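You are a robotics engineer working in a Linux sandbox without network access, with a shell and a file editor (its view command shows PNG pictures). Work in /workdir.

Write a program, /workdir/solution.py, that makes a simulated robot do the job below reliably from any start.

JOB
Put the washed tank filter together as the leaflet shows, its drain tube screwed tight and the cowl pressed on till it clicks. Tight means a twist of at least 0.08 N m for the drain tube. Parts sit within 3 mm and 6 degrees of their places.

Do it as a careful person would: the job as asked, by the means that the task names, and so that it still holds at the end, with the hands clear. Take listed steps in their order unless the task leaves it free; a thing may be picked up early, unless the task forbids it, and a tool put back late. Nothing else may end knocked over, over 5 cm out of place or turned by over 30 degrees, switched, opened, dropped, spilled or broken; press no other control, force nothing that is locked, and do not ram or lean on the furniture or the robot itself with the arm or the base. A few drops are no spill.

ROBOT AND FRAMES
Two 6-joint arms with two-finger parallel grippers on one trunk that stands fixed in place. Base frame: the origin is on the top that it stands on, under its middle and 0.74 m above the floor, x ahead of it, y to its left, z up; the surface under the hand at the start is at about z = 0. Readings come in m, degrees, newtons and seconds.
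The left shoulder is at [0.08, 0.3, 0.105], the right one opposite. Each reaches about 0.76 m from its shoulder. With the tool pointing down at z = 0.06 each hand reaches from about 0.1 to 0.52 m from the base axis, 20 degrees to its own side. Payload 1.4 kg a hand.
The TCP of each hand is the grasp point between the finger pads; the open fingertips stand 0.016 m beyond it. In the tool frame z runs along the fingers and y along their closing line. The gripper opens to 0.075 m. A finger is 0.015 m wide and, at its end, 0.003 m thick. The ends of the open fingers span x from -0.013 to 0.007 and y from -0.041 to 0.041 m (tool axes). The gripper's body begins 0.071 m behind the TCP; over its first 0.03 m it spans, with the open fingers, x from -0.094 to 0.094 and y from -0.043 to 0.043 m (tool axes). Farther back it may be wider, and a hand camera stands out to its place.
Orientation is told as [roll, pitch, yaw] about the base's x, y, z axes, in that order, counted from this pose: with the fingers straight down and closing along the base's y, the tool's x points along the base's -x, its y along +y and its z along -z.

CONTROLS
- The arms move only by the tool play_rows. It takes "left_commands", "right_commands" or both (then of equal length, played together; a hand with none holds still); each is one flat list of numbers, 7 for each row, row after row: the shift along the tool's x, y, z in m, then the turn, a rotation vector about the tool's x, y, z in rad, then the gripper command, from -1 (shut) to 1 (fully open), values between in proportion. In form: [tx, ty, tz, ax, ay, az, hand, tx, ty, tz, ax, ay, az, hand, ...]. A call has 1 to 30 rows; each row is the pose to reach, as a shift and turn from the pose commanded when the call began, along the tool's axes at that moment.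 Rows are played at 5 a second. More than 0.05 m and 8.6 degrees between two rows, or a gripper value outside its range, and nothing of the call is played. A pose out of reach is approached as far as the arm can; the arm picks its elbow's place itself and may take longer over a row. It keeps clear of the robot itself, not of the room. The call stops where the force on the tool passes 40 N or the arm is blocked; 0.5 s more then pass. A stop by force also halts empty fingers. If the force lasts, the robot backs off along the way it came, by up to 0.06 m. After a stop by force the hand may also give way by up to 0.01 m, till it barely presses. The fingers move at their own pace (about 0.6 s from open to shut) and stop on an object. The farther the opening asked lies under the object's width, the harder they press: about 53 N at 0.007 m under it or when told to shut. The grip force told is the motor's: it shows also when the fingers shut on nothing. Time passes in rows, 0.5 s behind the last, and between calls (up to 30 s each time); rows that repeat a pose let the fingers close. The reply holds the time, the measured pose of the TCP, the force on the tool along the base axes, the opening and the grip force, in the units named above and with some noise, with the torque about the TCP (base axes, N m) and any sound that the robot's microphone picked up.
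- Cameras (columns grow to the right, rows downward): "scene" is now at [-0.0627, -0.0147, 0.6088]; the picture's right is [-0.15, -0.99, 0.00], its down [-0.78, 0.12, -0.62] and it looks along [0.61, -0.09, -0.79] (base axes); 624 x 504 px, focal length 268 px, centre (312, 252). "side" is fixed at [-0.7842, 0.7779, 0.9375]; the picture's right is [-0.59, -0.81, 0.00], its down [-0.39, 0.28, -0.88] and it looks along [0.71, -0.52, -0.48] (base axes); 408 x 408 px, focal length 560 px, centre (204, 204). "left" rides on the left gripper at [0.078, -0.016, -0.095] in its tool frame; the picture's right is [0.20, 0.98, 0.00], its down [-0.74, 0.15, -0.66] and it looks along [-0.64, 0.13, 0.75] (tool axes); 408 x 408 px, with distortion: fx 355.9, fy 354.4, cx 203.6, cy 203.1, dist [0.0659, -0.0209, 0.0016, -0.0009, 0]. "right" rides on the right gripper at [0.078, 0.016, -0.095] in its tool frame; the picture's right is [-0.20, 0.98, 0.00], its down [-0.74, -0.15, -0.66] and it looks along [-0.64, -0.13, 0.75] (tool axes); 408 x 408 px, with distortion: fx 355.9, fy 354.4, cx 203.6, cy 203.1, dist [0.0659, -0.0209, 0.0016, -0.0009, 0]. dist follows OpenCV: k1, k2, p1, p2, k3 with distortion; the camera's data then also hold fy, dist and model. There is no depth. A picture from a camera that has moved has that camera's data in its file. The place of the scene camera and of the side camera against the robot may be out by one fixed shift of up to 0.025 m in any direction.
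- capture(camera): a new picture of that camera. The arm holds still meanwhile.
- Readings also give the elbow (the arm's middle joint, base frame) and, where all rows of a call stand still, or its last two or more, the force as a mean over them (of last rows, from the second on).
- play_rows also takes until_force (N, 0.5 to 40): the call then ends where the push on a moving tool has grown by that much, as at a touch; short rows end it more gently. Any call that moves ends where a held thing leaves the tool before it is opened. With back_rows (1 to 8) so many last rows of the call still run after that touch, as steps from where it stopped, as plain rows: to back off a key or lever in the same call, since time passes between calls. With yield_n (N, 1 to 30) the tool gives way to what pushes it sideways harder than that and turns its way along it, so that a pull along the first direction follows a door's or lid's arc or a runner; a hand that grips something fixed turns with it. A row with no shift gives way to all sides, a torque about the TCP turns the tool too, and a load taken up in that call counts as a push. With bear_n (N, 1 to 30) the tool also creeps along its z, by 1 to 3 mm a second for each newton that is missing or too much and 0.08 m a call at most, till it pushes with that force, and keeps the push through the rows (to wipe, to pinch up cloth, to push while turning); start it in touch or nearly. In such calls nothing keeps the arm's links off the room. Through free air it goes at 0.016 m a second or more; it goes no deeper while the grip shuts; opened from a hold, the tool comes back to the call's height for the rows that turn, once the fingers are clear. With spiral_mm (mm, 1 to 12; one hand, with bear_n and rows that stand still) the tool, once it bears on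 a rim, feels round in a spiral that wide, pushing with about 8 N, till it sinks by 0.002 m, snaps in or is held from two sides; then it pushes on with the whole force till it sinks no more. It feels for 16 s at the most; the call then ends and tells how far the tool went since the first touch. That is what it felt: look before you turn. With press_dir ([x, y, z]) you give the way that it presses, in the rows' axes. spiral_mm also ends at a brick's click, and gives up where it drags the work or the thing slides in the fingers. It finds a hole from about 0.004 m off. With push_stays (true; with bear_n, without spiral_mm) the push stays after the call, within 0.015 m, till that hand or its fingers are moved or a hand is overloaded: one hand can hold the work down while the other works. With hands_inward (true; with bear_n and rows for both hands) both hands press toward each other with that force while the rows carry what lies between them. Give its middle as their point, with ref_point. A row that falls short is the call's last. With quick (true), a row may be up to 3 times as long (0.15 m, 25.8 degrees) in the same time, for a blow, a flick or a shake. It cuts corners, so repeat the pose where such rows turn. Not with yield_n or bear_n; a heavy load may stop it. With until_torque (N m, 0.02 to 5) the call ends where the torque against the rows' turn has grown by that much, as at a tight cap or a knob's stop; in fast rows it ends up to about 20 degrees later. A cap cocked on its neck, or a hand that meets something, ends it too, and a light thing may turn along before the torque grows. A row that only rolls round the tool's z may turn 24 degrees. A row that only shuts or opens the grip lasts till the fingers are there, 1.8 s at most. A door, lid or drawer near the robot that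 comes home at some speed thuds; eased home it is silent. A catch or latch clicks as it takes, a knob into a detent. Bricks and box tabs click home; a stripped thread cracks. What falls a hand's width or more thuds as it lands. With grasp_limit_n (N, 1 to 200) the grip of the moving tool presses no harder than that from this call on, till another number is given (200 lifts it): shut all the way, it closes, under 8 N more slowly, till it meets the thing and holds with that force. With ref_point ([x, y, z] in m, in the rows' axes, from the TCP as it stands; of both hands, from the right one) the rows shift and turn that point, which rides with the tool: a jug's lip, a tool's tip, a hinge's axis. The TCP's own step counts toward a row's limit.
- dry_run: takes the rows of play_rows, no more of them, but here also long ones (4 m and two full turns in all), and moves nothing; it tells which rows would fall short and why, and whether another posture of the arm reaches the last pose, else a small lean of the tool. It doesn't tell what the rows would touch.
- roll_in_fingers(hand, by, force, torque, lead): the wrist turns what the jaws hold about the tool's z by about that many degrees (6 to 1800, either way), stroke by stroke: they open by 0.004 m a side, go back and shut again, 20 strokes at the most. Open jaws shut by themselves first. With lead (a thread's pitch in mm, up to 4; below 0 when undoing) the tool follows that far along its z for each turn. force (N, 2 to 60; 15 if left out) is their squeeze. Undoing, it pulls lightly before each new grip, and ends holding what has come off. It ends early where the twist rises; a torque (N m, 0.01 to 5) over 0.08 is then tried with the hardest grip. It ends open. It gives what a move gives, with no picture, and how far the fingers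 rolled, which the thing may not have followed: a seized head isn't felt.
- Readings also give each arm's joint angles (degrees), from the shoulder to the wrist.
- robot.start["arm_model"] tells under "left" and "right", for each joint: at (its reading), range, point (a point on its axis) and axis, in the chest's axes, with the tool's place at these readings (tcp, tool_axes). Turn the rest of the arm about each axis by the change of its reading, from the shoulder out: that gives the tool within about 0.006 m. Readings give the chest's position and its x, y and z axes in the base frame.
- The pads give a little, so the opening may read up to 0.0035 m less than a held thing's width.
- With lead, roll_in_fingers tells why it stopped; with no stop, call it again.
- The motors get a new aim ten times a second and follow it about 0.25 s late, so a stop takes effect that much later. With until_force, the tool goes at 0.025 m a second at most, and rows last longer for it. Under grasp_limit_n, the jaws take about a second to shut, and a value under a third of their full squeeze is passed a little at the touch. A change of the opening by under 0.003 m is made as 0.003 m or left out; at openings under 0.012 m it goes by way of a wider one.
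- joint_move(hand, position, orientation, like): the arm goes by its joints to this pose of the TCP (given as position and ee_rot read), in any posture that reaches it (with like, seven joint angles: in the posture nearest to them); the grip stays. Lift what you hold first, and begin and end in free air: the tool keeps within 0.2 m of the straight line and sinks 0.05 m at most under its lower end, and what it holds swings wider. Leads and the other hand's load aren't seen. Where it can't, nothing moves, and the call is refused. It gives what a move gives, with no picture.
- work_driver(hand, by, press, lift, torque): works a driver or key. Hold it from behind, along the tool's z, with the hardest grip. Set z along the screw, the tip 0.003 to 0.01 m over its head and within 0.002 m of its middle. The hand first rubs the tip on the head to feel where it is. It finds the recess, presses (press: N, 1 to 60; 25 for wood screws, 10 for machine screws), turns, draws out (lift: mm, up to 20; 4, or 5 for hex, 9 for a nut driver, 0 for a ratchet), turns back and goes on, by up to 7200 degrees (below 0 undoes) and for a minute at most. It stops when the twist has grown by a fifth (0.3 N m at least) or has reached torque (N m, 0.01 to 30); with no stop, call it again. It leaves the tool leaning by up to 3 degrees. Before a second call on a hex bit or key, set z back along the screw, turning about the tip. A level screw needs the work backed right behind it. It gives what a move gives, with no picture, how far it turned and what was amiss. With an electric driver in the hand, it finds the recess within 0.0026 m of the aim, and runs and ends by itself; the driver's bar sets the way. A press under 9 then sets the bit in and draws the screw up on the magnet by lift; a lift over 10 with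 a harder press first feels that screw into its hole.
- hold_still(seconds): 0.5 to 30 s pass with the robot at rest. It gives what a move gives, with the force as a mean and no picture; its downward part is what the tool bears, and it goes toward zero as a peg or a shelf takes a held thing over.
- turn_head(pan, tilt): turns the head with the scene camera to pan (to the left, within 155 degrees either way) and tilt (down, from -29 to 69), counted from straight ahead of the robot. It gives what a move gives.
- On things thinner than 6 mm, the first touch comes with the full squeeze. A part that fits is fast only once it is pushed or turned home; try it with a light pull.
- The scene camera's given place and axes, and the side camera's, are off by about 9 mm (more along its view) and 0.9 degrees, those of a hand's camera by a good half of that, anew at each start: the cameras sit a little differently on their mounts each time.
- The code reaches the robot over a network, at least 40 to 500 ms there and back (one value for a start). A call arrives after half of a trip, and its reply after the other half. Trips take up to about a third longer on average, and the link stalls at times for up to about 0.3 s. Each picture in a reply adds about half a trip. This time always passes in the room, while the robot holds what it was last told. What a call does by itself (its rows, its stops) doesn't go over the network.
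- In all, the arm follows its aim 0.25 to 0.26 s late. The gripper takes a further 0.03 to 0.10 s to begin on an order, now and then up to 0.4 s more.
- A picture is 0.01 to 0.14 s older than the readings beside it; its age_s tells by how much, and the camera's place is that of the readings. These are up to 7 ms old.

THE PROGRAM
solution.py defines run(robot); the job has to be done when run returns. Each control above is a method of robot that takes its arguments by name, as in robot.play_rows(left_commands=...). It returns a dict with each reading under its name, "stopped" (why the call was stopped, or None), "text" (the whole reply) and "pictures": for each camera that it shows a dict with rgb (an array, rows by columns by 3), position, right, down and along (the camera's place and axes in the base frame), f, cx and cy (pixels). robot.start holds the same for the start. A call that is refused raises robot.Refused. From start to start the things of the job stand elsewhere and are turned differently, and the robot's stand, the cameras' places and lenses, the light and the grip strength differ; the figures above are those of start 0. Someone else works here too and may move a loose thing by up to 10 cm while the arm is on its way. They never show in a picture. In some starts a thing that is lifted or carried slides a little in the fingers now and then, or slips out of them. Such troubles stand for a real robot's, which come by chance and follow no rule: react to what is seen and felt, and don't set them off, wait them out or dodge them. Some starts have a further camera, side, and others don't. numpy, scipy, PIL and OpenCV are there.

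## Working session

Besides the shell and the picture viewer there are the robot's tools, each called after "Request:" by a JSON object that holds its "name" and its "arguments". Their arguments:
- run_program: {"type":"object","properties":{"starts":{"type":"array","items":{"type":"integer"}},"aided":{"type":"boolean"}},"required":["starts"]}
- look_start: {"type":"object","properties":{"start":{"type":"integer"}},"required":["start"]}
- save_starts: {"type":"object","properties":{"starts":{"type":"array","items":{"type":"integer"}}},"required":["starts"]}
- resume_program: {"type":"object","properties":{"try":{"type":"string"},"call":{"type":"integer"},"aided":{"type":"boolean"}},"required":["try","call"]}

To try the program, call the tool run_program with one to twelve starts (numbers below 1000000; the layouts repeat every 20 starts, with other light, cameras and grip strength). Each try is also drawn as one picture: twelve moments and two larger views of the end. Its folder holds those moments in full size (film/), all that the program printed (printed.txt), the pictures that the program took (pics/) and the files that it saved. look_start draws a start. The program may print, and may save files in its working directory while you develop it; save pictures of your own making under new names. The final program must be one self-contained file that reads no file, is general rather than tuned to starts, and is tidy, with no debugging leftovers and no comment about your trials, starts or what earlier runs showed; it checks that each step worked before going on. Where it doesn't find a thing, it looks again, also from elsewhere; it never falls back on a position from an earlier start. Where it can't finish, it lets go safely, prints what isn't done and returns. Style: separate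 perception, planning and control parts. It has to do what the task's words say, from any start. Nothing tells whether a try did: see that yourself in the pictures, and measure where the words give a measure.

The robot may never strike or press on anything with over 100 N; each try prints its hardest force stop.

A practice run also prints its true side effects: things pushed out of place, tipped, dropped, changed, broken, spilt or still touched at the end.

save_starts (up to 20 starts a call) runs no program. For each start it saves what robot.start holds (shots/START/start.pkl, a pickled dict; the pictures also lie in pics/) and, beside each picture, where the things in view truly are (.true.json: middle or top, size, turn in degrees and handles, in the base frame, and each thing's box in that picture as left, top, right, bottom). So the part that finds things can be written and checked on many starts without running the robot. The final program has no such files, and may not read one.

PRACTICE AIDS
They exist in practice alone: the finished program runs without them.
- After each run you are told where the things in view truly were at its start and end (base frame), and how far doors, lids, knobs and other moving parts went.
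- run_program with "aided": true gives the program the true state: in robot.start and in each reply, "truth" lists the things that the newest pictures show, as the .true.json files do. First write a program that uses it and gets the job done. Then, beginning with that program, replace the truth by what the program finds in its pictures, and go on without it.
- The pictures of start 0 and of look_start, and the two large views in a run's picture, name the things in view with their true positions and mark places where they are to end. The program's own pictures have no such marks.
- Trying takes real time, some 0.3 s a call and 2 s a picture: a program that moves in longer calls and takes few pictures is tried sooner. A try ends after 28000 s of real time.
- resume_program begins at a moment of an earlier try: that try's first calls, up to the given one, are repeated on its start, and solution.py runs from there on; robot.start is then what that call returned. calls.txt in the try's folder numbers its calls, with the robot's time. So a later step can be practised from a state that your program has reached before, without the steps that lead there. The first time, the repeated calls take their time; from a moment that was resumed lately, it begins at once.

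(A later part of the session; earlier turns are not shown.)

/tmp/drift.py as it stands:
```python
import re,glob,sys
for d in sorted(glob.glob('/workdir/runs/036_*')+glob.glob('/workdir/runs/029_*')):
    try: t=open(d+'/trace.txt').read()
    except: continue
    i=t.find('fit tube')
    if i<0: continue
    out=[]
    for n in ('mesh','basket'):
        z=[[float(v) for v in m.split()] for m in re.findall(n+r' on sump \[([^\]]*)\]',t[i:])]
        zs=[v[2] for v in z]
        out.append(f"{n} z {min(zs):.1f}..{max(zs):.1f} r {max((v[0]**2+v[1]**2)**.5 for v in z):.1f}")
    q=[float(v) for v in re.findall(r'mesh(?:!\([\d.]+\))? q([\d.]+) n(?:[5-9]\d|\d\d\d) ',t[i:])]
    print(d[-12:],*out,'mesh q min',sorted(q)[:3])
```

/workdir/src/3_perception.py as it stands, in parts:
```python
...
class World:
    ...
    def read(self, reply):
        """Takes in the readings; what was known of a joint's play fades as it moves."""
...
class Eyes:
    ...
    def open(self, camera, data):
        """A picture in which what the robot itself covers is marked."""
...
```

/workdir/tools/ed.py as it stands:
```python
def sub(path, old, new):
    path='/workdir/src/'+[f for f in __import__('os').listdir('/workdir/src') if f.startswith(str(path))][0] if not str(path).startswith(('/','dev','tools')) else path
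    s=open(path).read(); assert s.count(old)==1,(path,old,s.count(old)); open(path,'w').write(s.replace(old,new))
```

```bash
cd /workdir && sed -n 420,760p src/3_perception.py
```

```text
        return self.arms[hand].forward(self.true_joints(hand, states))

    def camera(self, picture, states=None):
        if picture.camera not in HANDS:
            return nudged(picture.told, self.filter.get("scene", states))
        mount = nudged(CAMERA_MOUNTS[picture.camera], self.filter.get((picture.camera, "mount"), states))
        return self.tool(picture.camera, states) @ mount

    def local(self, name, states=None):
        """A thing's frame in that of its carrier."""
        return nudged(self.anchors[name], self.filter.get(name, states))

    def _carrier_frame(self, carrier, states):
        if carrier is None:
            return np.eye(4)
        return self.tool(carrier, states) if carrier in HANDS else self.frame(carrier, states)

    def frame(self, name, states=None):
        return self._carrier_frame(self.carriers[name], states) @ self.local(name, states)

    def middle(self, name):
        return apply(self.frame(name), UP * (PARTS[name].height / 2 if name in PARTS else 20 * MM))

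    def has_moved(self, name, before):
        shift, swing = np.linalg.norm(difference(unspun(self.frame(name), before), before).reshape(2, 3), axis=1)
        return shift > 15 * MM or swing > 15 * DEG

    def knows(self, name):
        return name in self.carriers

    def holder(self, name):
        return self.carriers[name] if self.carriers.get(name) in HANDS else None

    def carried(self, carrier):
        return [name for name in self.carriers if self.carriers[name] == carrier]

    def stack(self):
        return ["sump", *self.carried("sump")]

    def topmost(self):
        return max(self.carried("sump"), key=lambda name: self.middle(name)[2], default=None)

    def place(self, name, frame, cov, carrier=None):
        self.anchors[name], self.carriers[name] = inverse(self._carrier_frame(carrier, None)) @ frame, carrier
        self.filter.put(name, np.zeros(6), cov)

    def forget(self, name):
        if self.knows(name):
            self.last_seen[name] = self.middle(name)
            del self.carriers[name]

    def _restate(self, name, frame_of):
        self.anchors[name], slope = self.filter.linearise(frame_of)
        self.filter.rewrite(name, np.zeros(6), slope)

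    def hand_over(self, name, carrier):
        self._restate(name, lambda states: inverse(self._carrier_frame(carrier, states)) @ self.frame(name, states))
        self.carriers[name] = carrier

    def swap_ends(self, name):
        self._restate(name, lambda states: self.local(name, states) @ PARTS[name].other_end)

    def displace(self, name, shift):
        """Takes a thing to have slid on its carrier by a shift along the base's axes."""
        self.anchors[name] = shifted(self.anchors[name], shift @ self._carrier_frame(self.carriers[name], None)[:3, :3])

    def loosen(self, name, shift, swing):
        """Allows for a thing having moved by some mm and degrees in its carrier's axes, a held one about the pads."""
        lever = np.eye(6)
        if self.holder(name):
            lever[:3, 3:] = np.cross(np.eye(3), self.local(name)[:3, 3] - [0, 0, 10 * MM]).T
        self.filter.loosen(name, lever @ spread(shift, swing) @ lever.T)

    def jolt(self, name, slide, tip=0):
        """Allows for a thing having slid by some mm where it is; in the fingers it may also tip by some degrees."""
        if self.holder(name):
            self.loosen(name, [slide, 0.2 + slide / 8, slide], [0.4 + tip / 6, tip, 0.4 + tip / 6])
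        elif self.carriers[name] and name != self.topmost():
            self.loosen(name, [1.5, 1.5, 1.2], 1.5)
        else:
            self.filter.loosen(name, resting_doubt(name, self.frame(name), slide, self.carriers[name] and "stacked"))

    def jolt_under_stack(self):
        """Allows for the sump lying a little beside the parts that are stacked on it."""
        riders = self.carried("sump")
        for rider in riders:
            self.hand_over(rider, None)
        self.loosen("sump", [2, 2, 0], [0, 0, 2])
        for rider in riders:
            self.hand_over(rider, "sump")

    def shake(self, hand, times=1):
        """Allows for the play in an arm's joints having been taken up by a contact."""
        self.filter.loosen((hand, "play"), np.diag((times * self.PLAY) ** 2))

    def support(self, points):
        """The height of the table, the board or the sump's plate under points."""
        heights = np.zeros(points.shape[:-1])
        for name in filter(self.knows, SLABS):
            from_middle = np.abs(apply(inverse(self.frame(name)), points)[..., :2]).max(-1)
            heights[from_middle < SLABS[name].half] = SLABS[name].top
        return heights


ON_THE_STACK = ("stacked", "perched")


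def stances_for(name):
    """The ways in which a thing may have come to rest."""
    if name not in PARTS:
        return ["upright"]
    return ["upright", "lying", "leaning", *ON_THE_STACK] + ["inverted"] * (name not in (*ALIKE_AT_BOTH_ENDS, "tube"))


def stance_of(frame):
    return "upright" if frame[2, 2] > 0.7 else "inverted" if frame[2, 2] < -0.45 else "lying"


def resting_bodies(name, stance):
    """The frames that a part has in a stance, resting with its middle over the origin."""
    part = PARTS[name]
    steepest = 90 if name in ALIKE_AT_BOTH_ENDS else 170
    leaning = np.array([70, 78, 100, 108] if name == "tube" else range(10, steepest, 22)) * DEG
    leans = {"upright": [0], "inverted": [np.pi], "lying": [np.pi / 2 - part.lying_slope], "leaning": leaning}[stance]
    return np.array([pose([-tipped[0, 2] * part.height / 2, 0, -(part.skin @ tipped[2]).min()], tipped)
                     for tipped in about(1, leans)])


def table_grid(world, middle, span, spacing):
    """Spots in a square of the table, as far as it lies before the leaflet and is not taken up by the robot's feet."""
    axes = [np.arange(at - span, at + span, spacing) for at in middle[:2]]
    spots = np.stack(np.meshgrid(*axes, [0.0]), -1).reshape(-1, 3)
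    feet = [np.hypot(*(spots - foot)[:, :2].T) for foot in (HEAD_POST[0], *(arm.base for arm in world.arms.values()))]
    back = max((world.frame(name)[0, 3] + 0.145 for name in SLABS if world.knows(name)), default=np.inf)
    return spots[(np.abs(spots - TABLE_MIDDLE) <= TABLE_SPAN).all(1) & (np.min(feet, 0) > 0.09) & (spots[:, 0] < back)]


def resting_poses(world, name, stance, spots, spacing):
    """The poses in which a thing may rest on some spots.

    It is 'upright', 'lying' or 'inverted' on the table or 'leaning' on an edge there, or else 'stacked' on the sump's
    axis or 'perched' on the stack's rim.
    """
    if name not in PARTS:
        return pose(spots[:, None], about(2, np.arange(-45, 45, 5) * DEG)).reshape(-1, 4, 4)
    size = max(PARTS[name].height, PARTS[name].radius)
    headings = [0.0] if stance in ("upright", "inverted") else np.arange(0, 2 * np.pi, 2.5 * spacing / size)
    if stance in ON_THE_STACK:
        (low, high, lean), axis = STACK_RESTS[name], world.frame("sump")[:3, 3]
        spots = spots[np.linalg.norm(spots - axis, axis=1) < 25 * MM] + high * MM * UP
        if stance == "stacked" and len(spots):
            return pose(axis + np.outer(np.arange(low, high, 2) * MM, UP))
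        bodies = pose(rotation=about(1, np.arange(3, lean, 8) * DEG))
    else:
        spots, bodies = spots + np.outer(world.support(spots), UP), resting_bodies(name, stance)
    return (pose(spots[:, None, None], about(2, headings)[:, None]) @ bodies).reshape(-1, 4, 4)


def resting_doubt(name, frame, sideways, stance=None):
    """How well a resting thing's pose is known, given its place to some mm. A perched one may lean any way."""
    if name not in PARTS:
        return spread([sideways, sideways, 0.2], [0.1, 0.1, 4])
    if stance == "stacked":
        return spread([1.5, 1.5, 3], 1.5)
    if stance in ("perched", "leaning"):
        return spread([sideways, sideways, 5], 8)
    if stance_of(frame) == "lying":
        return spread([sideways, sideways, 3], [2.5, 2.5, 6])
    lean = 1.5 if name == "tube" and frame[2, 3] > 12 * MM else 0.4
    return spread([sideways, sideways, 0.3], [lean, lean, 0.1])


class Eyes:
    """Reads pictures into the world's estimate. A fit's quality tells whether a thing is there."""

    NO_TRACE, GONE, GOOD, FAIR, CLEAR, SURE = 0.15, 0.25, 0.4, 0.5, 0.6, 0.8
    SLIDES = (0, -12, 12, 24, 36)

    def __init__(self, world):
        self.world = world

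    def open(self, camera, data):
        """A picture in which what the robot itself covers is marked."""
        picture, world = Picture(camera, data), self.world
        to_camera = inverse(world.camera(picture))
        for hand in HANDS:
            fingers, body = gripper_blocks(hand, world.gaps[hand])
            for block in (*fingers, *body[:1 if hand == camera else None]):
                picture.robot_parts.append((apply(to_camera @ world.tool(hand), block), 3))
            middles, radii = arm_balls(world.arms[hand], world.true_joints(hand))
            ring = about(2, np.arange(8) * 45 * DEG)[:, :, 0]
            balls = apply(to_camera, middles)[:, None] + 0.8 * radii[:, None, None] * ring
            for pair in zip(balls, balls[1:]) if hand != camera else ():
                picture.robot_parts.append((np.concatenate(pair), 1))
        return picture

    def calibrate(self, hand, data):
        """Learns from the open fingers' silhouette where the camera sits on its hand."""
        picture, world = Picture(hand, data), self.world
        free = picture.free()
        free[int(0.85 * picture.size[1]):] = 0

        def frame_of(states):
            return inverse(world.camera(picture, states)) @ world.tool(hand, states)

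        matcher = Matcher(picture, Thing(Fingers(world.gaps[hand])), [], free)
        self._accept(frame_of, matcher.track(*world.filter.predict(frame_of)))

    def _accept(self, frame_of, sighting):
        good = sighting is not None and sighting.quality > self.GOOD and sighting.surprise < 60
        if good:
            self.world.filter.absorb(frame_of, sighting)
        return good

    def _matcher(self, picture, name, free, riders=()):
        """A matcher for a thing, taken as one with the parts named as its riders."""
        world, to_camera = self.world, inverse(self.world.camera(picture))
        others = [(THINGS[other], to_camera @ world.frame(other)) for other in world.carriers.keys() - {name, *riders}]
        shapes = [PARTS[rider].shapes[0].moved_to(world.local(rider)[:3, 3]) for rider in riders]
        return Matcher(picture, Thing(*THINGS[name].shapes, *shapes) if riders else THINGS[name], others, free)

    def _tracker(self, picture, name):
        """A matcher for a thing that is about where it is expected, so that the robot doesn't hide it from behind."""
        depths = apply(self._frame_of(picture, name)(None), PARTS[name].skin)[:, 2] if name in PARTS else np.inf
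        return self._matcher(picture, name, picture.free(np.max(depths) + 30 * MM))

    def _frame_of(self, picture, name):
        return lambda states: inverse(self.world.camera(picture, states)) @ self.world.frame(name, states)

    def follow(self, picture):
        """Tracks all things and gives their qualities; those that the picture can't judge are left out."""
        def plainness(name):
            matcher, frame = self._tracker(picture, name), self._frame_of(picture, name)(None)
            shown = matcher.in_view(matcher.outline(frame, matcher.others), frame)
            return len(shown.points) + 3 * np.isin(shown.tint, (RED, YELLOW, BLUE)).sum()

        names = [name for name in self.world.carriers if picture.camera in HANDS or not self.world.holder(name)]
        qualities = {}
        for name in sorted(names, key=plainness, reverse=True):
            seen = {other for other in qualities if qualities[other] > self.GOOD and not self.world.holder(other)}
            quality = self._track(picture, name, seen)
            if quality is not None:
                qualities[name] = quality
        return qualities

    def _track(self, picture, name, seen):
        """Fits the thing where expected, and also as if it or the arm had been jolted, given what is seen already."""
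        world, frame_of = self.world, self._frame_of(picture, name)
        matcher, held = self._tracker(picture, name), world.holder(name)
        sighting = matcher.track(*world.filter.predict(frame_of))
        (quality, count), calm = (sighting.quality, sighting.count) if sighting else (0, 0), world.filter.cov.copy()
        base = "sump" if name in world.stack() else name
        pinned = base == "sump" and seen.intersection(world.stack())
        glimpsed_under_stack = name == "sump" and pinned and count < 100
        if quality < self.SURE and not glimpsed_under_stack:
            if name != "sump":
                world.jolt(name, 5, 8)
            if picture.camera in HANDS and not seen and not held:
                world.shake(picture.camera, 4)
            if base == "sump" and quality < self.GOOD and not self._is_there(matcher, frame_of):
                if not pinned:
                    world.jolt("sump", 5)
                elif name == "sump":
                    world.jolt_under_stack()
            slid, wider = self._track_wider(matcher, frame_of, self.SLIDES if held and quality < self.FAIR else [0])
            if wider and wider.quality > max(self.GOOD, quality + (0.2 if name == "sump" else 0.1)):
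                sighting, quality = wider, wider.quality
                world.displace(name, -slid * MM * UP)
                if wider.surprise > 12 and not (pinned or held):
                    world.jolt(base, 50)
            else:
                world.filter.cov = calm
        if self._accept(frame_of, sighting):
            return sighting.quality
        return min(quality, self.GOOD) if count > 50 and not glimpsed_under_stack else None

    def _is_there(self, matcher, frame_of):
        """Whether a thing shows clearly within what is in doubt so far."""
        sighting = matcher.track(*self.world.filter.predict(frame_of))
        return sighting is not None and sighting.quality > self.CLEAR and sighting.surprise < 8

    def _track_wider(self, matcher, frame_of, slides):
        """Which of some downward slides (mm) of a thing fits best, and that fit."""
        expected, cov = self.world.filter.predict(frame_of)
        down = -UP @ self.world.camera(matcher.picture)[:3, :3]
        fits = [(slid, matcher.track(shifted(expected, slid * MM * down), cov)) for slid in slides]
        fits = [(slid, fit) for slid, fit in fits if fit and fit.count > 40]
        return max(fits, key=lambda pair: Matcher.merit(pair[1]), default=(0, None))

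    def _unexplained(self, picture, name, stance):
        """A mask that leaves out the other things, as far as they might pass for a thing in this stance."""
        world, free = self.world, picture.free()
        blanks = [(other, PARTS[other].skin) for other in world.carried(None) if other in PARTS]
        if world.knows("sump") and name in PARTS and stance not in ON_THE_STACK:
            blanks += [("sump", WALL.skin()), *((other, PARTS[other].skin) for other in world.carried("sump"))]
        if name in PARTS:
            blanks += [(other, strip) for other in SLABS if world.knows(other) for strip in SLABS[other].borders()]
        for other, points in blanks:
            if other != name:
                grow = 2 if picture.camera in HANDS else 1
                picture.cover(free, apply(inverse(world.camera(picture)) @ world.frame(other), points), grow)
        return free

    def _spots(self, picture, middle, span, spacing, within):
        """Spots in a square of the table from which a thing might reach into a mask of the picture."""
        spots = table_grid(self.world, middle, span, spacing)
        pixels = picture.project(apply(inverse(self.world.camera(picture)), spots + 20 * MM * UP))
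        framed = ((pixels > -picture.size / 4) & (pixels < 1.25 * picture.size)).all(1)
        columns, rows = np.clip(pixels, 0, picture.size - 1).astype(int).T
        return spots[framed & (cv2.dilate(within, np.ones((5, 5)))[rows, columns] > 0)]

    def _odds(self, name, frame, stance):
        """How likely a thing is to rest at a frame: less so if it leans or is sunk, much less where another part is."""
        if name not in PARTS:
            return 1
        world, skin = self.world, apply(frame, PARTS[name].skin)
        for other in (PARTS.keys() - {name}).intersection(world.carried(None)):
            if PARTS[name].distance(apply(inverse(frame) @ world.frame(other), PARTS[other].skin)).min() < -5 * MM:
                return 0.6
        sunk = (skin[:, 2] - world.support(skin)).min() < -5 * MM
        return 0.85 if sunk or stance in ("perched", "leaning") else 1

    def find(self, picture, name, stances, middle, span, least=GOOD, since=None, ruled_out=()):
        """Searches a square of the table for a thing, whatever was believed of it before. Gives the quality, or 0.

        A fit is judged both with and without the other things blanked out. Given an earlier picture of the same
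        view, only what has changed since then is searched.
        """
        world = self.world
        camera, doubt = world.filter.predict(lambda states: world.camera(picture, states))
        to_camera, spacing = inverse(camera), 4 * MM if name in PARTS else 6 * MM
        swing, vague = np.kron(np.eye(2), to_camera[:3, :3]), spread(1, 0.3) if world.knows("board") else doubt
        within = picture.changes_since(since) if since else np.ones(picture.size[::-1], np.float32)
        spots = self._spots(picture, middle, span, spacing, within)
        for spot in ruled_out:
            spots = spots[np.hypot(*(spots - spot)[:, :2].T) > 40 * MM]
        fits, matcher = [], self._matcher(picture, name, picture.free(), world.carried(name))
        for stance in stances:
            blanked = self._matcher(picture, name, self._unexplained(picture, name, stance), world.carried(name))
            for patch in [spots] if stance in ON_THE_STACK else np.array_split(spots, len(spots) // 3000 + 1):
                poses = to_camera @ resting_poses(world, name, stance, patch, spacing)
```

```bash
cd /workdir && cat tools/boss.py; echo ------; cat tools/jumps.py; echo -----; cat tools/drift.py; echo ----; cat dev/hooks.py
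```

```text
# boss.py RUN... : offers needed at the boss against the stack's estimated offset before the tube touched it
import re,glob,sys,numpy as np
rows=[]
for r in sys.argv[1:]:
  for d in sorted(glob.glob(f'/workdir/runs/{r}_*')):
    last={}; k=None; cur=None; jump=False; kind=''
    for l in open(d+'/trace.txt'):
        m=re.match(r'GRASP tube (\w+) (\w+).*tilt (\d+)',l)
        if m: kind=m[1][:2]+' '+m[2][0]+m[3]
        m=re.match(r'\s+(mesh|basket) on sump \[(.*?)\]',l)
        if m and 'in hand' not in l: last[m[1]]=np.array(m[2].split(),float)[:2]
        if 'sump!' in l and k is not None and k<2: jump=True
        if l.startswith('=='):
            cur=None
            if ' put tube' in l: k=0; jump=False; snap=None; att=False; n0=l.split()[1]
            elif ' enter tube' in l:
                k+=1
                if k==2: cur=[d.split('/')[-1]+n0,kind,snap,jump,0]; rows.append(cur)
            else: k=None
        elif k==1 and ' settle(' in l and snap is None: snap=dict(last)
        elif cur is not None and ' settle(' in l: cur[-1]+=.5
for n,kind,s,j,c in sorted(rows,key=lambda x:x[-1]):
    if c>1.5 or np.hypot(*s['basket'])>2: print(f"{n:18s}{kind:8s} offers {c:g} basket {s['basket']} {np.hypot(*s['basket']):.1f} mesh {s['mesh']} {'JUMP' if j else ''}")
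for lo,hi in((0,1),(1,1.5),(1.5,2),(2,9)):
    for kd in('ly','up'):
        g=[x[-1] for x in rows if lo<=np.hypot(*x[2]['basket'])<hi and x[1][:2]==kd and x[-1]]; print(lo,hi,kd,len(g),'first',sum(c<=1 for c in g),'six',sum(c>=6 for c in g))
------
# jumps.py RUN... : mesh/basket on sump before and after each refit of the sump under a stack
import re,glob,sys,numpy as np
for r in sys.argv[1:]:
  for d in sorted(glob.glob(f'/workdir/runs/{r}_*')):
    last={}; pend=None; step=''
    for l in open(d+'/trace.txt'):
        if l.startswith('=='): step=' '.join(l.split()[2:4])
        m=re.match(r'\s+(mesh|basket) on sump \[(.*?)\]',l)
        if m:
            v=np.array(m[2].split(),float)
            if pend and m[1] in pend[1] and 'in hand' not in l:
                print(pend[0],m[1],pend[1][m[1]],'->',v,'%+.1f'%(np.hypot(*v[:2])-np.hypot(*pend[1][m[1]][:2]))); pend=None
            if 'in hand' not in l: last[m[1]]=v
        m=re.search(r'#(\d+) look (\w+).*sump!\((.*?)\) q(\S+)',l)
        if m and last: pend=(f"{d.split('/')[-1]}:{m[1]} {m[2]} {step:14s} q{m[3]}->{m[4]}",dict(last))
-----
# drift.py RUN... : estimated offsets of mesh and basket on the sump at the start of each step
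import re,glob,sys,numpy as np,collections
T=collections.defaultdict(list)
for r in sys.argv[1:]:
  for d in sorted(glob.glob(f'/workdir/runs/{r}_*')):
    last={}; seen=set(); k=0
    for l in open(d+'/trace.txt'):
        m=re.match(r'\s+(mesh|basket|tube|cowl) on sump \[(.*?)\]',l)
        if m and 'in hand' not in l: last[m[1]]=np.array(m[2].split(),float)
        if l.startswith('Setback') and last: break
        if l.startswith('=='):
            s=' '.join(l.split()[2:4]); s=re.sub(r' \(.*| ->','',s)
            if s=='enter tube': k+=1; s+=str(k)
            if s not in seen:
                seen.add(s)
                for n,v in last.items(): T[s,n].append(v)
for (s,n),v in T.items():
    v=np.array(v)
    if len(v)>5: print(f'{s:14s}{n:7s}{len(v):3d} mean',v.mean(0).round(1),'sd',v.std(0).round(1))
----


# ---------------- development hooks (not part of the final program) ----------------
import pickle, time, re
np.set_printoptions(precision=2, suppress=True, linewidth=200)
DBG = dict(draw=[], quiet=False)


def _wrap(cls, name):
    def deco(f):
        orig = getattr(cls, name)
        setattr(cls, name, lambda self, *a, **k: f(orig, self, *a, **k))
    return deco


def thing_name(thing):
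    return next((n for n, t in THINGS.items() if t is thing), 'fingers' if len(thing.shapes) == 1 else 'stack')


def _note(self, s, kind):
    if s is not None and not DBG.get('mute'):
        o = self.in_view(self.outline(s.frame, self.others), s.frame)
        if len(o.points):
            px, nm = self.picture.draw(o, s.frame)
            DBG['draw'].append((thing_name(self.thing), kind, s, px, self.picture.agreement(px[None], nm[None])[0]))
    return s


@_wrap(Matcher, 'track')
def _(orig, self, *a, **k): return _note(self, orig(self, *a, **k), 't')


@_wrap(Eyes, '_track')
def _(orig, self, picture, name, placed):  
    n = len(DBG['draw']); DBG['last'] = None
    out = orig(self, picture, name, placed)
    new = DBG['draw'][n:]
    keep = [d for d in new if d[2] is DBG['last']]
    if keep and keep[0] is not new[0]: keep = [(keep[0][0] + '!(%.2f)' % new[0][2].quality,) + keep[0][1:]]
    DBG['draw'][n:] = keep
    return out


@_wrap(Eyes, '_accept')
def _(orig, self, f, s):
    DBG['last'] = s
    return orig(self, f, s)


@_wrap(Eyes, 'find')
def _(orig, self, picture, name, stances, middle, span, *a, **k):
    n = len(DBG['draw']); DBG['mute'] = True
    t = time.process_time(); q = orig(self, picture, name, stances, middle, span, *a, **k); w = self.world
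    DBG['mute'] = False
    if q:
        m = self._matcher(picture, name, picture.free()); f = self._frame_of(picture, name)(None)
        _note(m, Sighting(f, 0, 0, q, 0, 0), 'S')
    if not DBG['quiet']:
        print('   #%d find %s %s in %s span %.2f -> q%.2f %s (%.1fs)' % (LOG['n'], name, ','.join(s[:2] for s in stances), picture.camera, span, q, fmt(w.frame(name)) if q else '', time.process_time() - t))
    if 'job' in LOG and not LOG.get('looking'):
        keep = list(DBG['draw']); cv2.imwrite('v%03d_%s_f.jpg' % (LOG['n'], picture.camera), overlay(picture, 1.5 if picture.camera in HANDS else 1.2)[0], [1, 92]); DBG['draw'] = keep
    return q


def overlay(picture, k=1.5, crop=None):
    im = (np.clip(picture.rgb[:, :, ::-1] * 200, 0, 255) * (0.6 + 0.4 * picture.free()[..., None])).astype(np.uint8)
    im = cv2.resize(im, None, fx=k, fy=k, interpolation=cv2.INTER_CUBIC)
    text = []
    for name, kind, s, px, ag in DBG['draw']:
        ok = s.quality > Eyes.GOOD and s.surprise < 60
        for (u, v), a in zip(px, ag):
            cv2.circle(im, (int(((u + .5) * k - .5) * 16), int(((v + .5) * k - .5) * 16)), 13, (0, 0, 255) if not ok else (0, 255, 0) if a > .4 else (255, 0, 255), -1, cv2.LINE_AA, 4)
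        text.append('%s%s q%.2f n%d s%.0f' % (name, '*' if kind == 'S' else '', s.quality, len(px), s.surprise))
    if crop is not None: im = im[int(crop[1] * k):int(crop[3] * k), int(crop[0] * k):int(crop[2] * k)].copy()
    for i, t in enumerate(text): cv2.putText(im, t, (4, im.shape[0] - 6 - 14 * i), 0, .45, (0, 255, 255), 1, cv2.LINE_AA)
    DBG['draw'] = []
    return im, ' | '.join(text)


def fmt(frame, ref=None):
    f = frame if ref is None else inverse(ref) @ frame
    return '%s axis %s' % (f[:3, 3] * 1e3, f[:2, 2] / DEG if f[2, 2] > .7 else f[:3, 2])


def freeze(w):
    d = copy.deepcopy(vars(w)); d['filter'] = vars(d['filter']); d['arms'] = {h: vars(a) for h, a in d['arms'].items()}
    return d


def thaw(d):
    def make(cls, v): o = cls.__new__(cls); o.__dict__.update(v); return o
    d = copy.deepcopy(d); d['filter'] = make(Filter, d['filter']); d['arms'] = {h: make(Kinematics, a) for h, a in d['arms'].items()}
    if 'holders' in d: d['carriers'] = d.pop('holders'); d['last_seen'] = {}
    return make(World, d)


LOG = dict(calls=[], looks=0, n=0, t0=time.time())


class Spy:
    def __init__(s, robot): s._r = robot; s.start = robot.start; s.Refused = robot.Refused
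    def __getattr__(s, name):
        def call(**k):
            try: r = getattr(s._r, name)(**k)
            finally: LOG['n'] += 1
            LOG['calls'].append((name, k, {a: b for a, b in r.items() if a != 'pictures'}))
            if name == 'capture': LOG['pic'] = r['pictures'][k['camera']]
            elif r.get('stopped') or r.get('heard'):
                print('   #%d %s %s -> STOP %s | HEARD %s' % (LOG['n'], name, {a: b for a, b in k.items() if 'commands' not in a}, r.get('stopped'), r.get('heard')))
            return r
        return call


@_wrap(Job, '__init__')
def _(orig, self, robot):
    LOG['job'] = self; orig(self, Spy(robot))


@_wrap(Scout, '_read')
def _(orig, self, camera):
    w = self.world; a = w.tool(camera) if camera in HANDS else None; DBG['draw'] = []; before = freeze(w)
    LOG['looking'] = True; out = orig(self, camera); LOG['looks'] += 1; LOG['looking'] = False
    im, tx = overlay(self.picture, 1.5 if camera in HANDS else 1.2); cv2.imwrite('v%03d_%s.jpg' % (LOG['n'], camera), im, [1, 88])
    pickle.dump((before, camera, LOG['pic']), open('w%03d.pkl' % LOG['n'], 'wb'))
    print('  #%d look %s corr %s: %s' % (LOG['n'], camera, None if a is None else difference(w.tool(camera), a)[:3] * 1e3, tx))
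    for n in PARTS:
        if w.knows(n) and w.knows('sump') and w.carriers[n] and (n in out or w.holder(n)) and camera in HANDS:
            print('       %s on sump %s' % (n, fmt(w.frame(n), level(w, 'sump', 0))), ('in hand ' + fmt(w.local(n))) if w.holder(n) else '')
    return out


@_wrap(Arm, '_call')
def _(orig, self, aims, **k):
    q0, a0 = self.world.joints[self.hand].copy(), self.aim.copy()
    out = orig(self, aims, **k)
    LOG.setdefault('plays', []).append(dict(hand=self.hand, q0=q0, a0=a0, aims=np.array(aims), q1=self.world.joints[self.hand].copy(), ok=out, k=k, held=self.world.carried(self.hand), n=LOG['n']))
    if LOG.get('pressing'):
        r = self.reply; print('     pressed: tip', (self.fingertips - self.world.frame('sump')[:3, 3]) * 1e3, 'F', r.get(self.hand + '_mean force'), r[self.hand + '_ft_force'], 'T', r[self.hand + '_wrist_torque'], 'lag', (self.aim - self.world.joints[self.hand]) / DEG)
    return out


def _trace(name):
    @_wrap(Arm, name)
    def _(orig, self, *a, **k):
        LOG['depth'] = LOG.get('depth', 0) + 1; n0 = LOG['n']; LOG['pressing'] = name == 'press'
        try: out = orig(self, *a, **k)
        finally: LOG['depth'] -= 1
        if not LOG['depth']:
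            r, h = self.reply, self.hand; g = a[0] if a and np.shape(a[0]) == (4, 4) and name != 'swing' else None
            print('  #%d %s %s(%d)%s' % (LOG['n'], h, name, LOG['n'] - n0, '' if out is None else ' -> %s' % out), 'at', self.tool[:3, 3] * 1e3, '' if g is None else 'miss %s' % (difference(self.tool, g) * np.r_[[1e3] * 3, [1 / DEG] * 3]),
                  'F', r[h + '_ft_force'], 'Tz', r[h + '_wrist_torque'][2], 'gap %.1f' % (self.gap * 1e3), r[h + '_grip_force'])
        return out


for _n in ('travel', 'move', 'settle', 'open', 'grasp', 'press', 'swing'): _trace(_n)
_plan_next_move, _plan_strokes, _plan_tamping = plan_next_move, plan_strokes, plan_tamping


def plan_next_move(world, name, *a, **k):
    t = time.process_time(); g, seat = _plan_next_move(world, name, *a, **k); T = world.frame(name) @ g.tool
    print('GRASP', name, stance_of(world.frame(name)), g.hand, 'cost %.1f' % g.cost, 'tilt %.0f' % (np.arccos(-g.tool[2, 2]) / DEG), 'h %.0f' % (apply(g.tool, [0, 0, FINGERTIP])[2] * 1e3), 'q', (world.arms[g.hand].solve(T)[0] / DEG).round(),
          'home' if seat.mouths else 'REST ' + fmt(seat.frame), '%.1fs' % (time.process_time() - t))
    return g, seat


def plan_strokes(world):
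    h, tool, angle = _plan_strokes(world)
    print('STROKES', h, 'tilt %.0f' % (np.arccos(-tool[2, 2]) / DEG), 'angle %.0f' % (angle / DEG), 'q', (world.arms[h].solve(level(world, 'sump', 0) @ tool)[0] / DEG).round())
    return h, tool, angle


def plan_tamping(world, across):
    h, tool = _plan_tamping(world, across)
    print('TAMP', h, 'tilt %.0f' % (np.arccos(-tool[2, 2]) / DEG), 'q', (world.arms[h].solve(level(world, 'sump', 0) @ tool)[0] / DEG).round())
    return h, tool


def _announce(cls, name, save=False):
    @_wrap(cls, name)
    def _(orig, self, *a, **k):
        print('== #%d %s %s  (%.0fs)' % (LOG['n'], name, a[0] if a and isinstance(a[0], str) else '', time.time() - LOG['t0']))
        if save: checkpoint(LOG['job'], name)
        out = orig(self, *a, **k)
        if out is not None: print('== #%d %s -> %s' % (LOG['n'], name, out))
        return out


for _n in ('fit', 'recover', 'tamp_seal', 'screw_tube', 'put'): _announce(Job, _n, True)
for _n in ('nip', 'leave', 'enter'): _announce(Job, _n)
_announce(Scout, 'locate')


def checkpoint(job, tag=''):
    arms = {h: {k: v for k, v in vars(a).items() if k not in ('robot', 'world', 'kinematics', 'reply')} for h, a in job.arms.items()}
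    rest = {k: v for k, v in vars(job).items() if isinstance(v, (set, list, int, float, str, bool, np.bool_))}
    pickle.dump((freeze(job.world), arms, rest, job.scout.oriented), open('ck%03d.pkl' % LOG['n'], 'wb'))


def resume(robot, run, n):
    import glob
    w, arms, rest, oriented = pickle.load(open(glob.glob('/workdir/runs/%s*/ck%03d.pkl' % (run, n))[0], 'rb'))
    job = Job.__new__(Job); spy = Spy(robot); job.world = thaw(w); vars(job).update(rest); LOG['n'] = n; LOG['job'] = job
    job.troubles = (StepFailed, robot.Refused); LOG['calls'] = [None] * n
    if 'left_position' in robot.start: job.world.read(robot.start)
    job.arms = {h: Arm(spy, job.world, h) for h in HANDS}
    for h in HANDS: vars(job.arms[h]).update(arms[h])
    job.scout = Scout(spy, job.world, job.arms); job.scout.oriented = oriented; job.scout.take_stock = lambda: None
    f0 = sorted(glob.glob('/workdir/runs/%s*/v*_scene.jpg' % run))[0]; job.scout.first_overview = Picture('scene', pickle.load(open(f0[:-14] + 'w' + f0[-13:-10] + '.pkl', 'rb'))[2])
    return job


_run = run


def run(robot):
    import contextlib
    try:
        with open('trace.txt', 'w', buffering=1) as f, contextlib.redirect_stdout(f):
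            try: _run(robot)
            finally: print('== end #%d looks %d  %.0fs' % (LOG['n'], LOG['looks'], time.time() - LOG['t0']))
    finally:
        n = 0
        for line in open('trace.txt'):
            m = re.search(r'#(\d+)', line); n = m[1] if m else n
            if re.match(r'Setback|Giving|Not done|The tank|== end|.*nip ->', line): print('#%s' % n, line.strip())
        w = LOG['job'].world
        print(' '.join('%s %s' % (k, np.round(w.local(k)[:3, 3] * 1e3, 1).tolist()) for k in w.carried('sump')))
        pickle.dump({k: v for k, v in LOG.items() if k in ('calls', 'plays')}, open('log.pkl', 'wb'))
```

```bash
cd /workdir && python tools/jumps.py 040 041 042 043 044 045 049 2>&1 | tail -60; echo; python tools/boss.py 040 041 042 043 044 045 049; echo; python tools/drift.py 041 045 049
```

```text
040_start138:70 scene put seal       q0.27->0.57 mesh [12.15 -5.35 28.09] -> [12.32 -9.42 24.23] +2.2
040_start138:1011 left recover (1978s) q0.35->0.59 basket [ 0.2   0.75 57.44] -> [1.210e+00 5.000e-02 5.401e+01] +0.4
040_start138:1128 left screw_tube (2113s) q0.40->0.70 basket [-1.97  2.33 52.32] -> [ 1.08  0.51 52.42] -1.9
040_start148:298 left screw_tube (625s) q0.35->0.73 basket [-1.000e-02 -5.000e-01  5.161e+01] -> [4.80e-01 5.00e-02 5.16e+01] -0.0
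040_start159:228 right enter tube     q0.36->0.58 basket [-0.55  0.61 52.76] -> [ 0.59  3.05 51.24] +2.3
040_start160:240 right enter tube     q0.31->0.51 basket [ 1.16  0.09 51.9 ] -> [-0.76  2.04 51.94] +1.0
040_start160:313 left screw_tube (572s) q0.36->0.69 basket [-0.77  0.8  52.03] -> [8.600e-01 2.000e-02 5.204e+01] -0.3
041_start138:241 left screw_tube (422s) q0.38->0.62 basket [-0.79  0.64 51.88] -> [-0.1   0.5  51.88] -0.5
041_start152:243 left screw_tube (509s) q0.36->0.61 basket [-0.5   0.81 51.95] -> [ 0.49  0.99 51.98] +0.2
041_start181:333 left screw_tube (743s) q0.34->0.60 basket [-0.4  -0.92 51.62] -> [-0.66 -0.15 51.71] -0.3
041_start187:186 right put tube       q0.33->0.54 basket [ 0.41  1.34 50.65] -> [ 1.83  2.93 50.94] +2.1
041_start189:193 right enter tube     q0.32->0.55 basket [-2.18  1.13 52.22] -> [-3.59  2.9  52.33] +2.2
041_start189:238 left screw_tube (502s) q0.37->0.74 basket [-0.67  1.58 52.62] -> [ 1.110e+00 -1.000e-02  5.258e+01] -0.6
041_start199:238 left enter tube     q0.39->0.60 basket [-0.84  1.78 51.69] -> [-1.83 -0.16 51.78] -0.1
045_start192:190 right enter tube     q0.39->0.61 basket [-1.42 -0.39 51.75] -> [ 0.24  1.81 51.77] +0.4
045_start193:159 left put basket     q0.32->0.72 mesh [-0.87 -0.75 20.84] -> [-0.79  0.18 23.81] -0.3
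045_start198:198 left enter tube     q0.26->0.49 basket [ 1.77  0.13 51.64] -> [ 0.12 -0.13 51.62] -1.6
045_start207:140 right enter basket   q0.37->0.57 mesh [-1.29  0.34 22.3 ] -> [-0.19  0.   22.42] -1.1
045_start207:146 left enter basket   q0.23->0.64 mesh [-0.76 -0.09 22.43] -> [-1.44  0.85 23.85] +0.9
045_start210:179 scene put basket     q0.34->0.55 mesh [-1.4   0.19 19.7 ] -> [-1.44 -2.37 18.93] +1.4
045_start213:138 right fit tube       q0.29->0.73 basket [-1.57  0.44 53.66] -> [-0.95 -0.83 51.44] -0.4
045_start213:158 left put tube       q0.32->0.53 basket [-0.95 -0.83 51.44] -> [-2.94 -3.03 52.6 ] +3.0
049_start340:285 left screw_tube (684s) q0.32->0.55 basket [-0.53 -1.4  51.84] -> [ 0.44  1.34 51.89] -0.1
049_start347:140 right fit tube       q0.38->0.73 mesh [ 0.22 -0.27 21.48] -> [ 0.83  0.3  21.11] +0.5
049_start347:161 left enter tube     q0.33->0.53 basket [-0.31  2.28 51.67] -> [-2.120e+00 -1.000e-02  5.184e+01] -0.2
049_start356:174 left enter tube     q0.35->0.56 basket [-2.700e-01 -5.000e-02  5.192e+01] -> [-2.07  1.11 51.92] +2.1
049_start356:270 left recover (700s) q0.24->0.53 basket [-0.59  2.69 52.9 ] -> [ 1.41  0.34 52.26] -1.3
049_start356:280 left enter tube     q0.30->0.53 basket [ 1.55  0.29 52.27] -> [-0.27  1.72 52.27] +0.2
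049_start356:374 left recover (968s) q0.26->0.56 basket [-1.26  4.42 56.66] -> [ 0.21 -0.9  52.45] -3.7
049_start356:408 left enter tube     q0.33->0.56 basket [ 0.42 -1.33 52.45] -> [-1.76  0.39 52.48] +0.4
049_start356:574 left put tube       q0.33->0.55 basket [-0.18 -0.61 52.34] -> [-1.85  0.49 52.28] +1.3

041_start152#190  ly l70   offers 1 basket [-2.17  0.96] 2.4 mesh [-1.58  0.41] 
041_start187#180  ly l80   offers 1 basket [1.8  2.96] 3.5 mesh [2.   1.69] JUMP
041_start189#184  up l22   offers 1 basket [-3.48  2.75] 4.4 mesh [-3.07  2.71] JUMP
041_start193#247  ly r90   offers 1 basket [ 1.4  -1.81] 2.3 mesh [-4.24  0.68] 
041_start193#344  ly r90   offers 1 basket [-1.67  1.56] 2.3 mesh [-1.27  0.42] 
045_start181#191  ly r60   offers 1 basket [-2.39  0.17] 2.4 mesh [-2.48  0.48] 
045_start201#232  ly r90   offers 1 basket [-0.99 -2.12] 2.3 mesh [-0.78 -1.15] 
045_start207#191  ly r70   offers 1 basket [-0.89  2.81] 2.9 mesh [-0.27  1.14] 
045_start210#251  up l32   offers 1 basket [-0.3  -3.47] 3.5 mesh [-1.45 -3.32] 
049_start346#146  up l32   offers 1 basket [-2.08  0.86] 2.3 mesh [-1.46 -0.02] 
049_start353#151  ly r90   offers 1 basket [-2.03 -0.8 ] 2.2 mesh [-1.5  -0.62] 
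040_start169#155  up l22   offers 2 basket [-1.1   0.24] 1.1 mesh [-1.14  0.47] 
041_start148#181  up l22   offers 2 basket [-1.02  1.  ] 1.4 mesh [-0.55 -0.04] 
049_start340#224  up l32   offers 2 basket [-1.46 -1.32] 2.0 mesh [-2.43 -0.62] 
045_start201#185  ly r90   offers 2.5 basket [-1.25  1.1 ] 1.7 mesh [-1.11 -0.12] 
040_start138#909  ly r90   offers 3 basket [-1.19 -0.39] 1.3 mesh [-2.63 -0.32] 
040_start148#159  up l22   offers 3 basket [-2.37  0.76] 2.5 mesh [-3.46  0.88] 
040_start161#176  ly r70   offers 3 basket [1.16 0.23] 1.2 mesh [-0.04 -0.09] 
041_start193#159  ly r90   offers 3 basket [-0.55 -0.81] 1.0 mesh [-0.46  0.08] 
041_start199#209  ly r60   offers 4 basket [-0.94  1.42] 1.7 mesh [0.84 0.98] 
043_start199#209           offers 4 basket [-0.63  1.36] 1.5 mesh [-1.47  1.44] 
043_start199#317           offers 4 basket [-0.44 -0.05] 0.4 mesh [-4.98  0.7 ] 
049_start347#151  ly r90   offers 5 basket [-2.12 -0.01] 2.1 mesh [-1.25  0.3 ] JUMP
040_start138#793  ly r90   offers 6 basket [-2.37 -0.52] 2.4 mesh [-1.82 -0.36] 
045_start213#151  ly r90   offers 6 basket [-3.17 -2.97] 4.3 mesh [-2.08 -3.19] JUMP
049_start356#165  ly r90   offers 6 basket [-2.07  1.11] 2.3 mesh [-2.2   0.96] JUMP
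049_start356#270  ly r90   offers 6 basket [-0.27  1.72] 1.7 mesh [-2.59  1.85] JUMP
049_start356#399  ly r80   offers 6 basket [-1.76  0.39] 1.8 mesh [-5.2  2.6] JUMP
049_start356#567  ly r80   offers 6 basket [-1.88  0.65] 2.0 mesh [-6.12  2.95] JUMP
0 1 ly 7 first 6 six 0
0 1 up 6 first 6 six 0
1 1.5 ly 9 first 7 six 0
1 1.5 up 7 first 5 six 0
1.5 2 ly 11 first 6 six 3
1.5 2 up 4 first 3 six 0
2 9 ly 12 first 8 six 3
2 9 up 4 first 3 six 0

fit basket    mesh    36 mean [-1.   0.4 21.6] sd [0.8 0.5 0.7]
put basket    mesh    33 mean [-1.   0.4 21.6] sd [0.8 0.5 0.7]
enter basket  mesh    31 mean [-0.9  0.4 21.8] sd [0.7 0.5 0.8]
fit tube      mesh    31 mean [-1.3  0.5 22.4] sd [0.7 0.5 0.8]
fit tube      basket  31 mean [-0.8  0.5 52.1] sd [1.  0.7 0.7]
put tube      mesh    30 mean [-1.   0.3 22.3] sd [1.  0.7 0.8]
put tube      basket  30 mean [-0.7  0.5 52. ] sd [1.  0.8 0.6]
enter tube1   mesh    28 mean [-0.5  0.2 22.2] sd [1.  1.  0.7]
enter tube1   basket  28 mean [-0.7  0.5 52. ] sd [1.1 1.2 0.5]
enter tube2   mesh    28 mean [-0.7  0.1 22.2] sd [0.9 0.9 0.6]
enter tube2   basket  28 mean [-1.2  0.3 52.3] sd [1.2 1.3 0.8]
screw_tube    mesh    24 mean [-0.8  0.2 22.3] sd [1.4 0.7 0.7]
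screw_tube    basket  24 mean [-0.7  0.3 52.1] sd [0.9 0.8 0.7]
screw_tube    tube    24 mean [-1.   0.4 20.6] sd [1.1 0.8 0.7]
nip           mesh    24 mean [-0.1  0.4 23.1] sd [1.2 0.9 1. ]
nip           basket  24 mean [-0.3  0.1 52.1] sd [0.7 0.7 0.6]
nip           tube    24 mean [-0.5  0.5 14.3] sd [0.7 0.7 0.6]
fit cowl      mesh    24 mean [-0.1  0.4 23.1] sd [1.2 0.9 1. ]
fit cowl      basket  24 mean [-0.3  0.1 52.1] sd [0.7 0.7 0.6]
fit cowl      tube    24 mean [-0.5  0.4 14.2] sd [0.7 0.7 0.5]
put cowl      mesh    24 mean [-0.1  0.3 23. ] sd [1.1 0.9 1. ]
put cowl      basket  24 mean [-0.3  0.1 52.1] sd [0.7 0.7 0.6]
put cowl      tube    24 mean [-0.5  0.4 14.2] sd [0.7 0.7 0.5]
enter cowl    mesh    24 mean [-0.1  0.2 23. ] sd [1.1 1.  1. ]
enter cowl    basket  24 mean [-0.3  0.1 52.1] sd [0.7 0.7 0.5]
enter cowl    tube    24 mean [-0.5  0.3 14.2] sd [0.6 0.5 0.5]
leave         mesh    24 mean [-0.1  0.3 23. ] sd [1.2 0.9 0.8]
leave         basket  24 mean [-0.2  0.1 52.1] sd [0.7 0.8 0.5]
leave         tube    24 mean [-0.6  0.3 15.4] sd [1.  0.5 1.2]
leave         cowl    24 mean [  1.2   0.  140.5] sd [0.8 0.4 0.5]
```

```bash
cd /workdir && cat dev/truth.py; grep -n "Setback\|== #.* put tube\|enter tube" runs/049_start356/trace.txt | head -50; sed -n 760,800p src/3_perception.py
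```

```text
def tell_truth(robot, tag=''):
    for pan, tilt in ((20, 50), (28, 52), (14, 54), (35, 55), (20, 62), (45, 50), (20, 40), (-30, 50)):
        robot.turn_head(pan=pan, tilt=tilt)
        t = {x['name']: x for x in robot.capture(camera="scene").get("truth") or []}
        if 'filter sump' in t:
            s = np.array(t['filter sump']['centre'])
            print('TRUTH', tag, pan, tilt, '; '.join('%s %s z%.0f t%s' % (n.split()[0] if n == 'mesh filter' else n.split()[1], np.round((np.array(t[n]['centre']) - s)[:2] * 1e3).astype(int).tolist(), t[n]['foot_top_z'][0] * 1e3, t[n]['tilt'])
                  for n in ('sump seal', 'mesh filter', 'crumb basket', 'drain tube', 'tube cowl') if n in t))
            return t
    print('TRUTH none')


_run_job = run


def run(robot):
    _run_job(robot)
    tell_truth(robot)
219:== #165 put tube  (466s)
231:== #172 enter tube  (482s)
255:== #181 enter tube  (497s)
426:Setback: the tube doesn't go into its opening
440:== #270 put tube  (727s)
453:== #278 enter tube  (746s)
477:== #294 enter tube  (771s)
648:Setback: the tube doesn't go into its opening
693:== #399 put tube  (1061s)
705:== #406 enter tube  (1075s)
817:== #475 enter tube  (1180s)
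985:Setback: the tube doesn't go into its opening
999:== #567 put tube  (1389s)
1012:== #575 enter tube  (1404s)
1036:== #584 enter tube  (1418s)
1200:Setback: the tube doesn't go into its opening
1245:== #709 put tube  (1720s)
1257:== #716 enter tube  (1734s)
1281:== #736 enter tube  (1758s)
                poses = to_camera @ resting_poses(world, name, stance, patch, spacing)
                for start in matcher.search(poses, spacing, within * (0.5 + blanked.free)):
                    cov = resting_doubt(name, camera @ start, 3, stance) + vague
                    sighting = matcher.track(start, swing @ cov @ swing.T)
                    if sighting and matcher.shows_enough(sighting, stance):
                        quality = (sighting.quality + blanked.quality_at(sighting.frame)) / 2
                        sighting = sighting._replace(quality=quality)
                        merit = self._odds(name, camera @ sighting.frame, stance) * Matcher.merit(sighting)
                        fits += [(merit, sighting, camera @ start, stance)] * bool(sighting.quality > least)
        if not fits:
            return 0
        _, sighting, rest, stance = max(fits, key=lambda fit: fit[0])
        world.place(name, rest, resting_doubt(name, rest, 40, stance), "sump" if stance == "stacked" else None)
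        world.filter.absorb(self._frame_of(picture, name), sighting)
        return sighting.quality
```

```bash
cd /workdir && cp -r src dev/src_046 && python - <<'EOF'
exec(open('/workdir/tools/ed.py').read())
sub(3, '''            if wider and wider.quality > max(self.GOOD, quality + (0.2 if name == "sump" else 0.1)):
''', '''            least = self.CLEAR if name == "sump" and pinned else self.GOOD
            if wider and wider.quality > max(least, quality + (0.2 if name == "sump" else 0.1)):
''')
EOF
./build.sh dev && python -c "import ast;ast.parse(open('solution.py').read())" && diff dev/src_046/3_perception.py src/3_perception.py
```

```text
685c685,686
<             if wider and wider.quality > max(self.GOOD, quality + (0.2 if name == "sump" else 0.1)):
---
>             least = self.CLEAR if name == "sump" and pinned else self.GOOD
>             if wider and wider.quality > max(least, quality + (0.2 if name == "sump" else 0.1)):
```

Request:
{"name": "run_program", "arguments": {"starts": [356,213,347,319,310,116,138,321,159,187,189,199]}}

```text
start 356: the program ran to its end; ended at 694 s after 389 calls; force stops 0; side effects: none; picture: runs/050_start356/film.png
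truly, at the start (base frame, m): 
truly, at the end (base frame, m): 
#351 == #351 nip -> 0.21000000000000002
#389 The tank filter is together.
#389 == end #389 looks 124  1004s
basket [-1.7, -0.2, 53.0] cowl [0.6, 0.1, 141.3] mesh [0.4, -1.4, 22.7] tube [-2.0, 0.7, 17.7]

start 213: the program ran to its end; ended at 549 s after 326 calls; force stops 0; side effects: none; picture: runs/050_start213/film.png
truly, at the start (base frame, m): 
truly, at the end (base frame, m): 
#291 == #291 nip -> 0.19
#326 The tank filter is together.
#326 == end #326 looks 100  750s
basket [-1.0, -1.6, 51.7] cowl [1.0, -1.0, 140.3] mesh [0.0, -1.0, 22.9] tube [-0.9, -0.7, 14.0]

start 347: the program ran to its end; ended at 722 s after 345 calls; force stops 0; side effects: none; picture: runs/050_start347/film.png
truly, at the start (base frame, m): 
truly, at the end (base frame, m): 
#310 == #310 nip -> 0.36
#345 The tank filter is together.
#345 == end #345 looks 110  906s
basket [-1.3, 1.2, 51.9] cowl [1.8, -0.1, 140.0] mesh [-1.0, 1.5, 23.4] tube [-0.4, 0.2, 14.5]

start 319: the program ran to its end; ended at 726 s after 389 calls; force stops 0; side effects: none; picture: runs/050_start319/film.png
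truly, at the start (base frame, m): 
truly, at the end (base frame, m): 
#211 Setback: something holds the left hand back
#350 == #350 nip -> 0.2
#389 The tank filter is together.
#389 == end #389 looks 126  994s
basket [-2.1, -0.0, 50.9] cowl [1.2, -0.5, 139.3] mesh [-2.8, 1.0, 22.1] tube [-2.0, 0.3, 13.5]

start 310: the program ran to its end; ended at 477 s after 298 calls; force stops 0; side effects: none; picture: runs/050_start310/film.png
truly, at the start (base frame, m): 
truly, at the end (base frame, m): 
#264 == #264 nip -> 0.36
#298 The tank filter is together.
#298 == end #298 looks 98  681s
basket [0.2, -0.4, 52.0] cowl [1.1, -1.6, 140.4] mesh [-1.8, -0.0, 22.4] tube [-0.2, -0.8, 14.8]

start 116: the program ran to its end; ended at 505 s after 324 calls; force stops 0; side effects: none; picture: runs/050_start116/film.png
truly, at the start (base frame, m): 
truly, at the end (base frame, m): 
#286 == #286 nip -> 0.27
#324 The tank filter is together.
#324 == end #324 looks 100  736s
basket [0.3, -1.0, 52.1] cowl [1.5, -0.2, 140.5] mesh [1.0, 0.3, 23.3] tube [-0.0, 0.0, 14.5]

start 138: the program ran to its end; ended at 624 s after 335 calls; force stops 0; side effects: none; picture: runs/050_start138/film.png
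truly, at the start (base frame, m): 
truly, at the end (base frame, m): 
#282 == #282 nip -> 0.33
#288 Setback: the cowl is not where it was
#335 The tank filter is together.
#335 == end #335 looks 112  859s
basket [-0.4, -0.4, 52.4] cowl [1.4, 0.4, 140.9] tube [-0.7, 0.4, 17.0] mesh [-0.3, -0.5, 23.1]

start 321: the program ran to its end; ended at 540 s after 326 calls; force stops 0; side effects: none; picture: runs/050_start321/film.png
truly, at the start (base frame, m): 
truly, at the end (base frame, m): 
#287 == #287 nip -> 0.2
#326 The tank filter is together.
#326 == end #326 looks 100  777s
basket [-0.6, -0.0, 52.5] cowl [1.1, 2.3, 141.0] mesh [0.0, -0.5, 22.2] tube [-0.3, 1.1, 16.6]

start 159: the program ran to its end; ended at 708 s after 365 calls; force stops 0; side effects: none; picture: runs/050_start159/film.png
truly, at the start (base frame, m): 
truly, at the end (base frame, m): 
#152 Setback: the part slipped out of the fingers
#328 == #328 nip -> 0.18
#365 The tank filter is together.
#365 == end #365 looks 120  957s
basket [-0.9, 0.0, 51.4] cowl [1.6, -0.8, 139.7] mesh [-0.4, 1.2, 22.4] tube [-0.5, 0.3, 13.9]

start 187: the program ran to its end; ended at 537 s after 329 calls; force stops 0; side effects: none; picture: runs/050_start187/film.png
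truly, at the start (base frame, m): 
truly, at the end (base frame, m): 
#294 == #294 nip -> 0.15000000000000002
#329 The tank filter is together.
#329 == end #329 looks 110  778s
basket [-0.9, 0.5, 51.5] cowl [1.6, -0.4, 140.0] mesh [0.2, 1.0, 21.8] tube [-0.4, 0.0, 14.0]

start 189: the program ran to its end; ended at 604 s after 298 calls; force stops 0; side effects: none; picture: runs/050_start189/film.png
truly, at the start (base frame, m): 
truly, at the end (base frame, m): 
#266 == #266 nip -> 0.19
#298 The tank filter is together.
#298 == end #298 looks 98  810s
basket [-0.0, 0.5, 52.3] cowl [1.0, -0.8, 141.0] mesh [-0.5, -0.6, 21.9] tube [1.7, -1.0, 17.3]

start 199: the program ran to its end; ended at 627 s after 339 calls; force stops 0; side effects: none; picture: runs/050_start199/film.png
truly, at the start (base frame, m): 
truly, at the end (base frame, m): 
#107 Setback: the basket is not where it was
#307 == #307 nip -> 0.34
#339 The tank filter is together.
#339 == end #339 looks 116  853s
basket [0.6, -1.1, 51.5] cowl [1.6, -0.6, 139.8] mesh [0.7, 0.1, 22.5] tube [-0.2, -0.1, 13.8]
```

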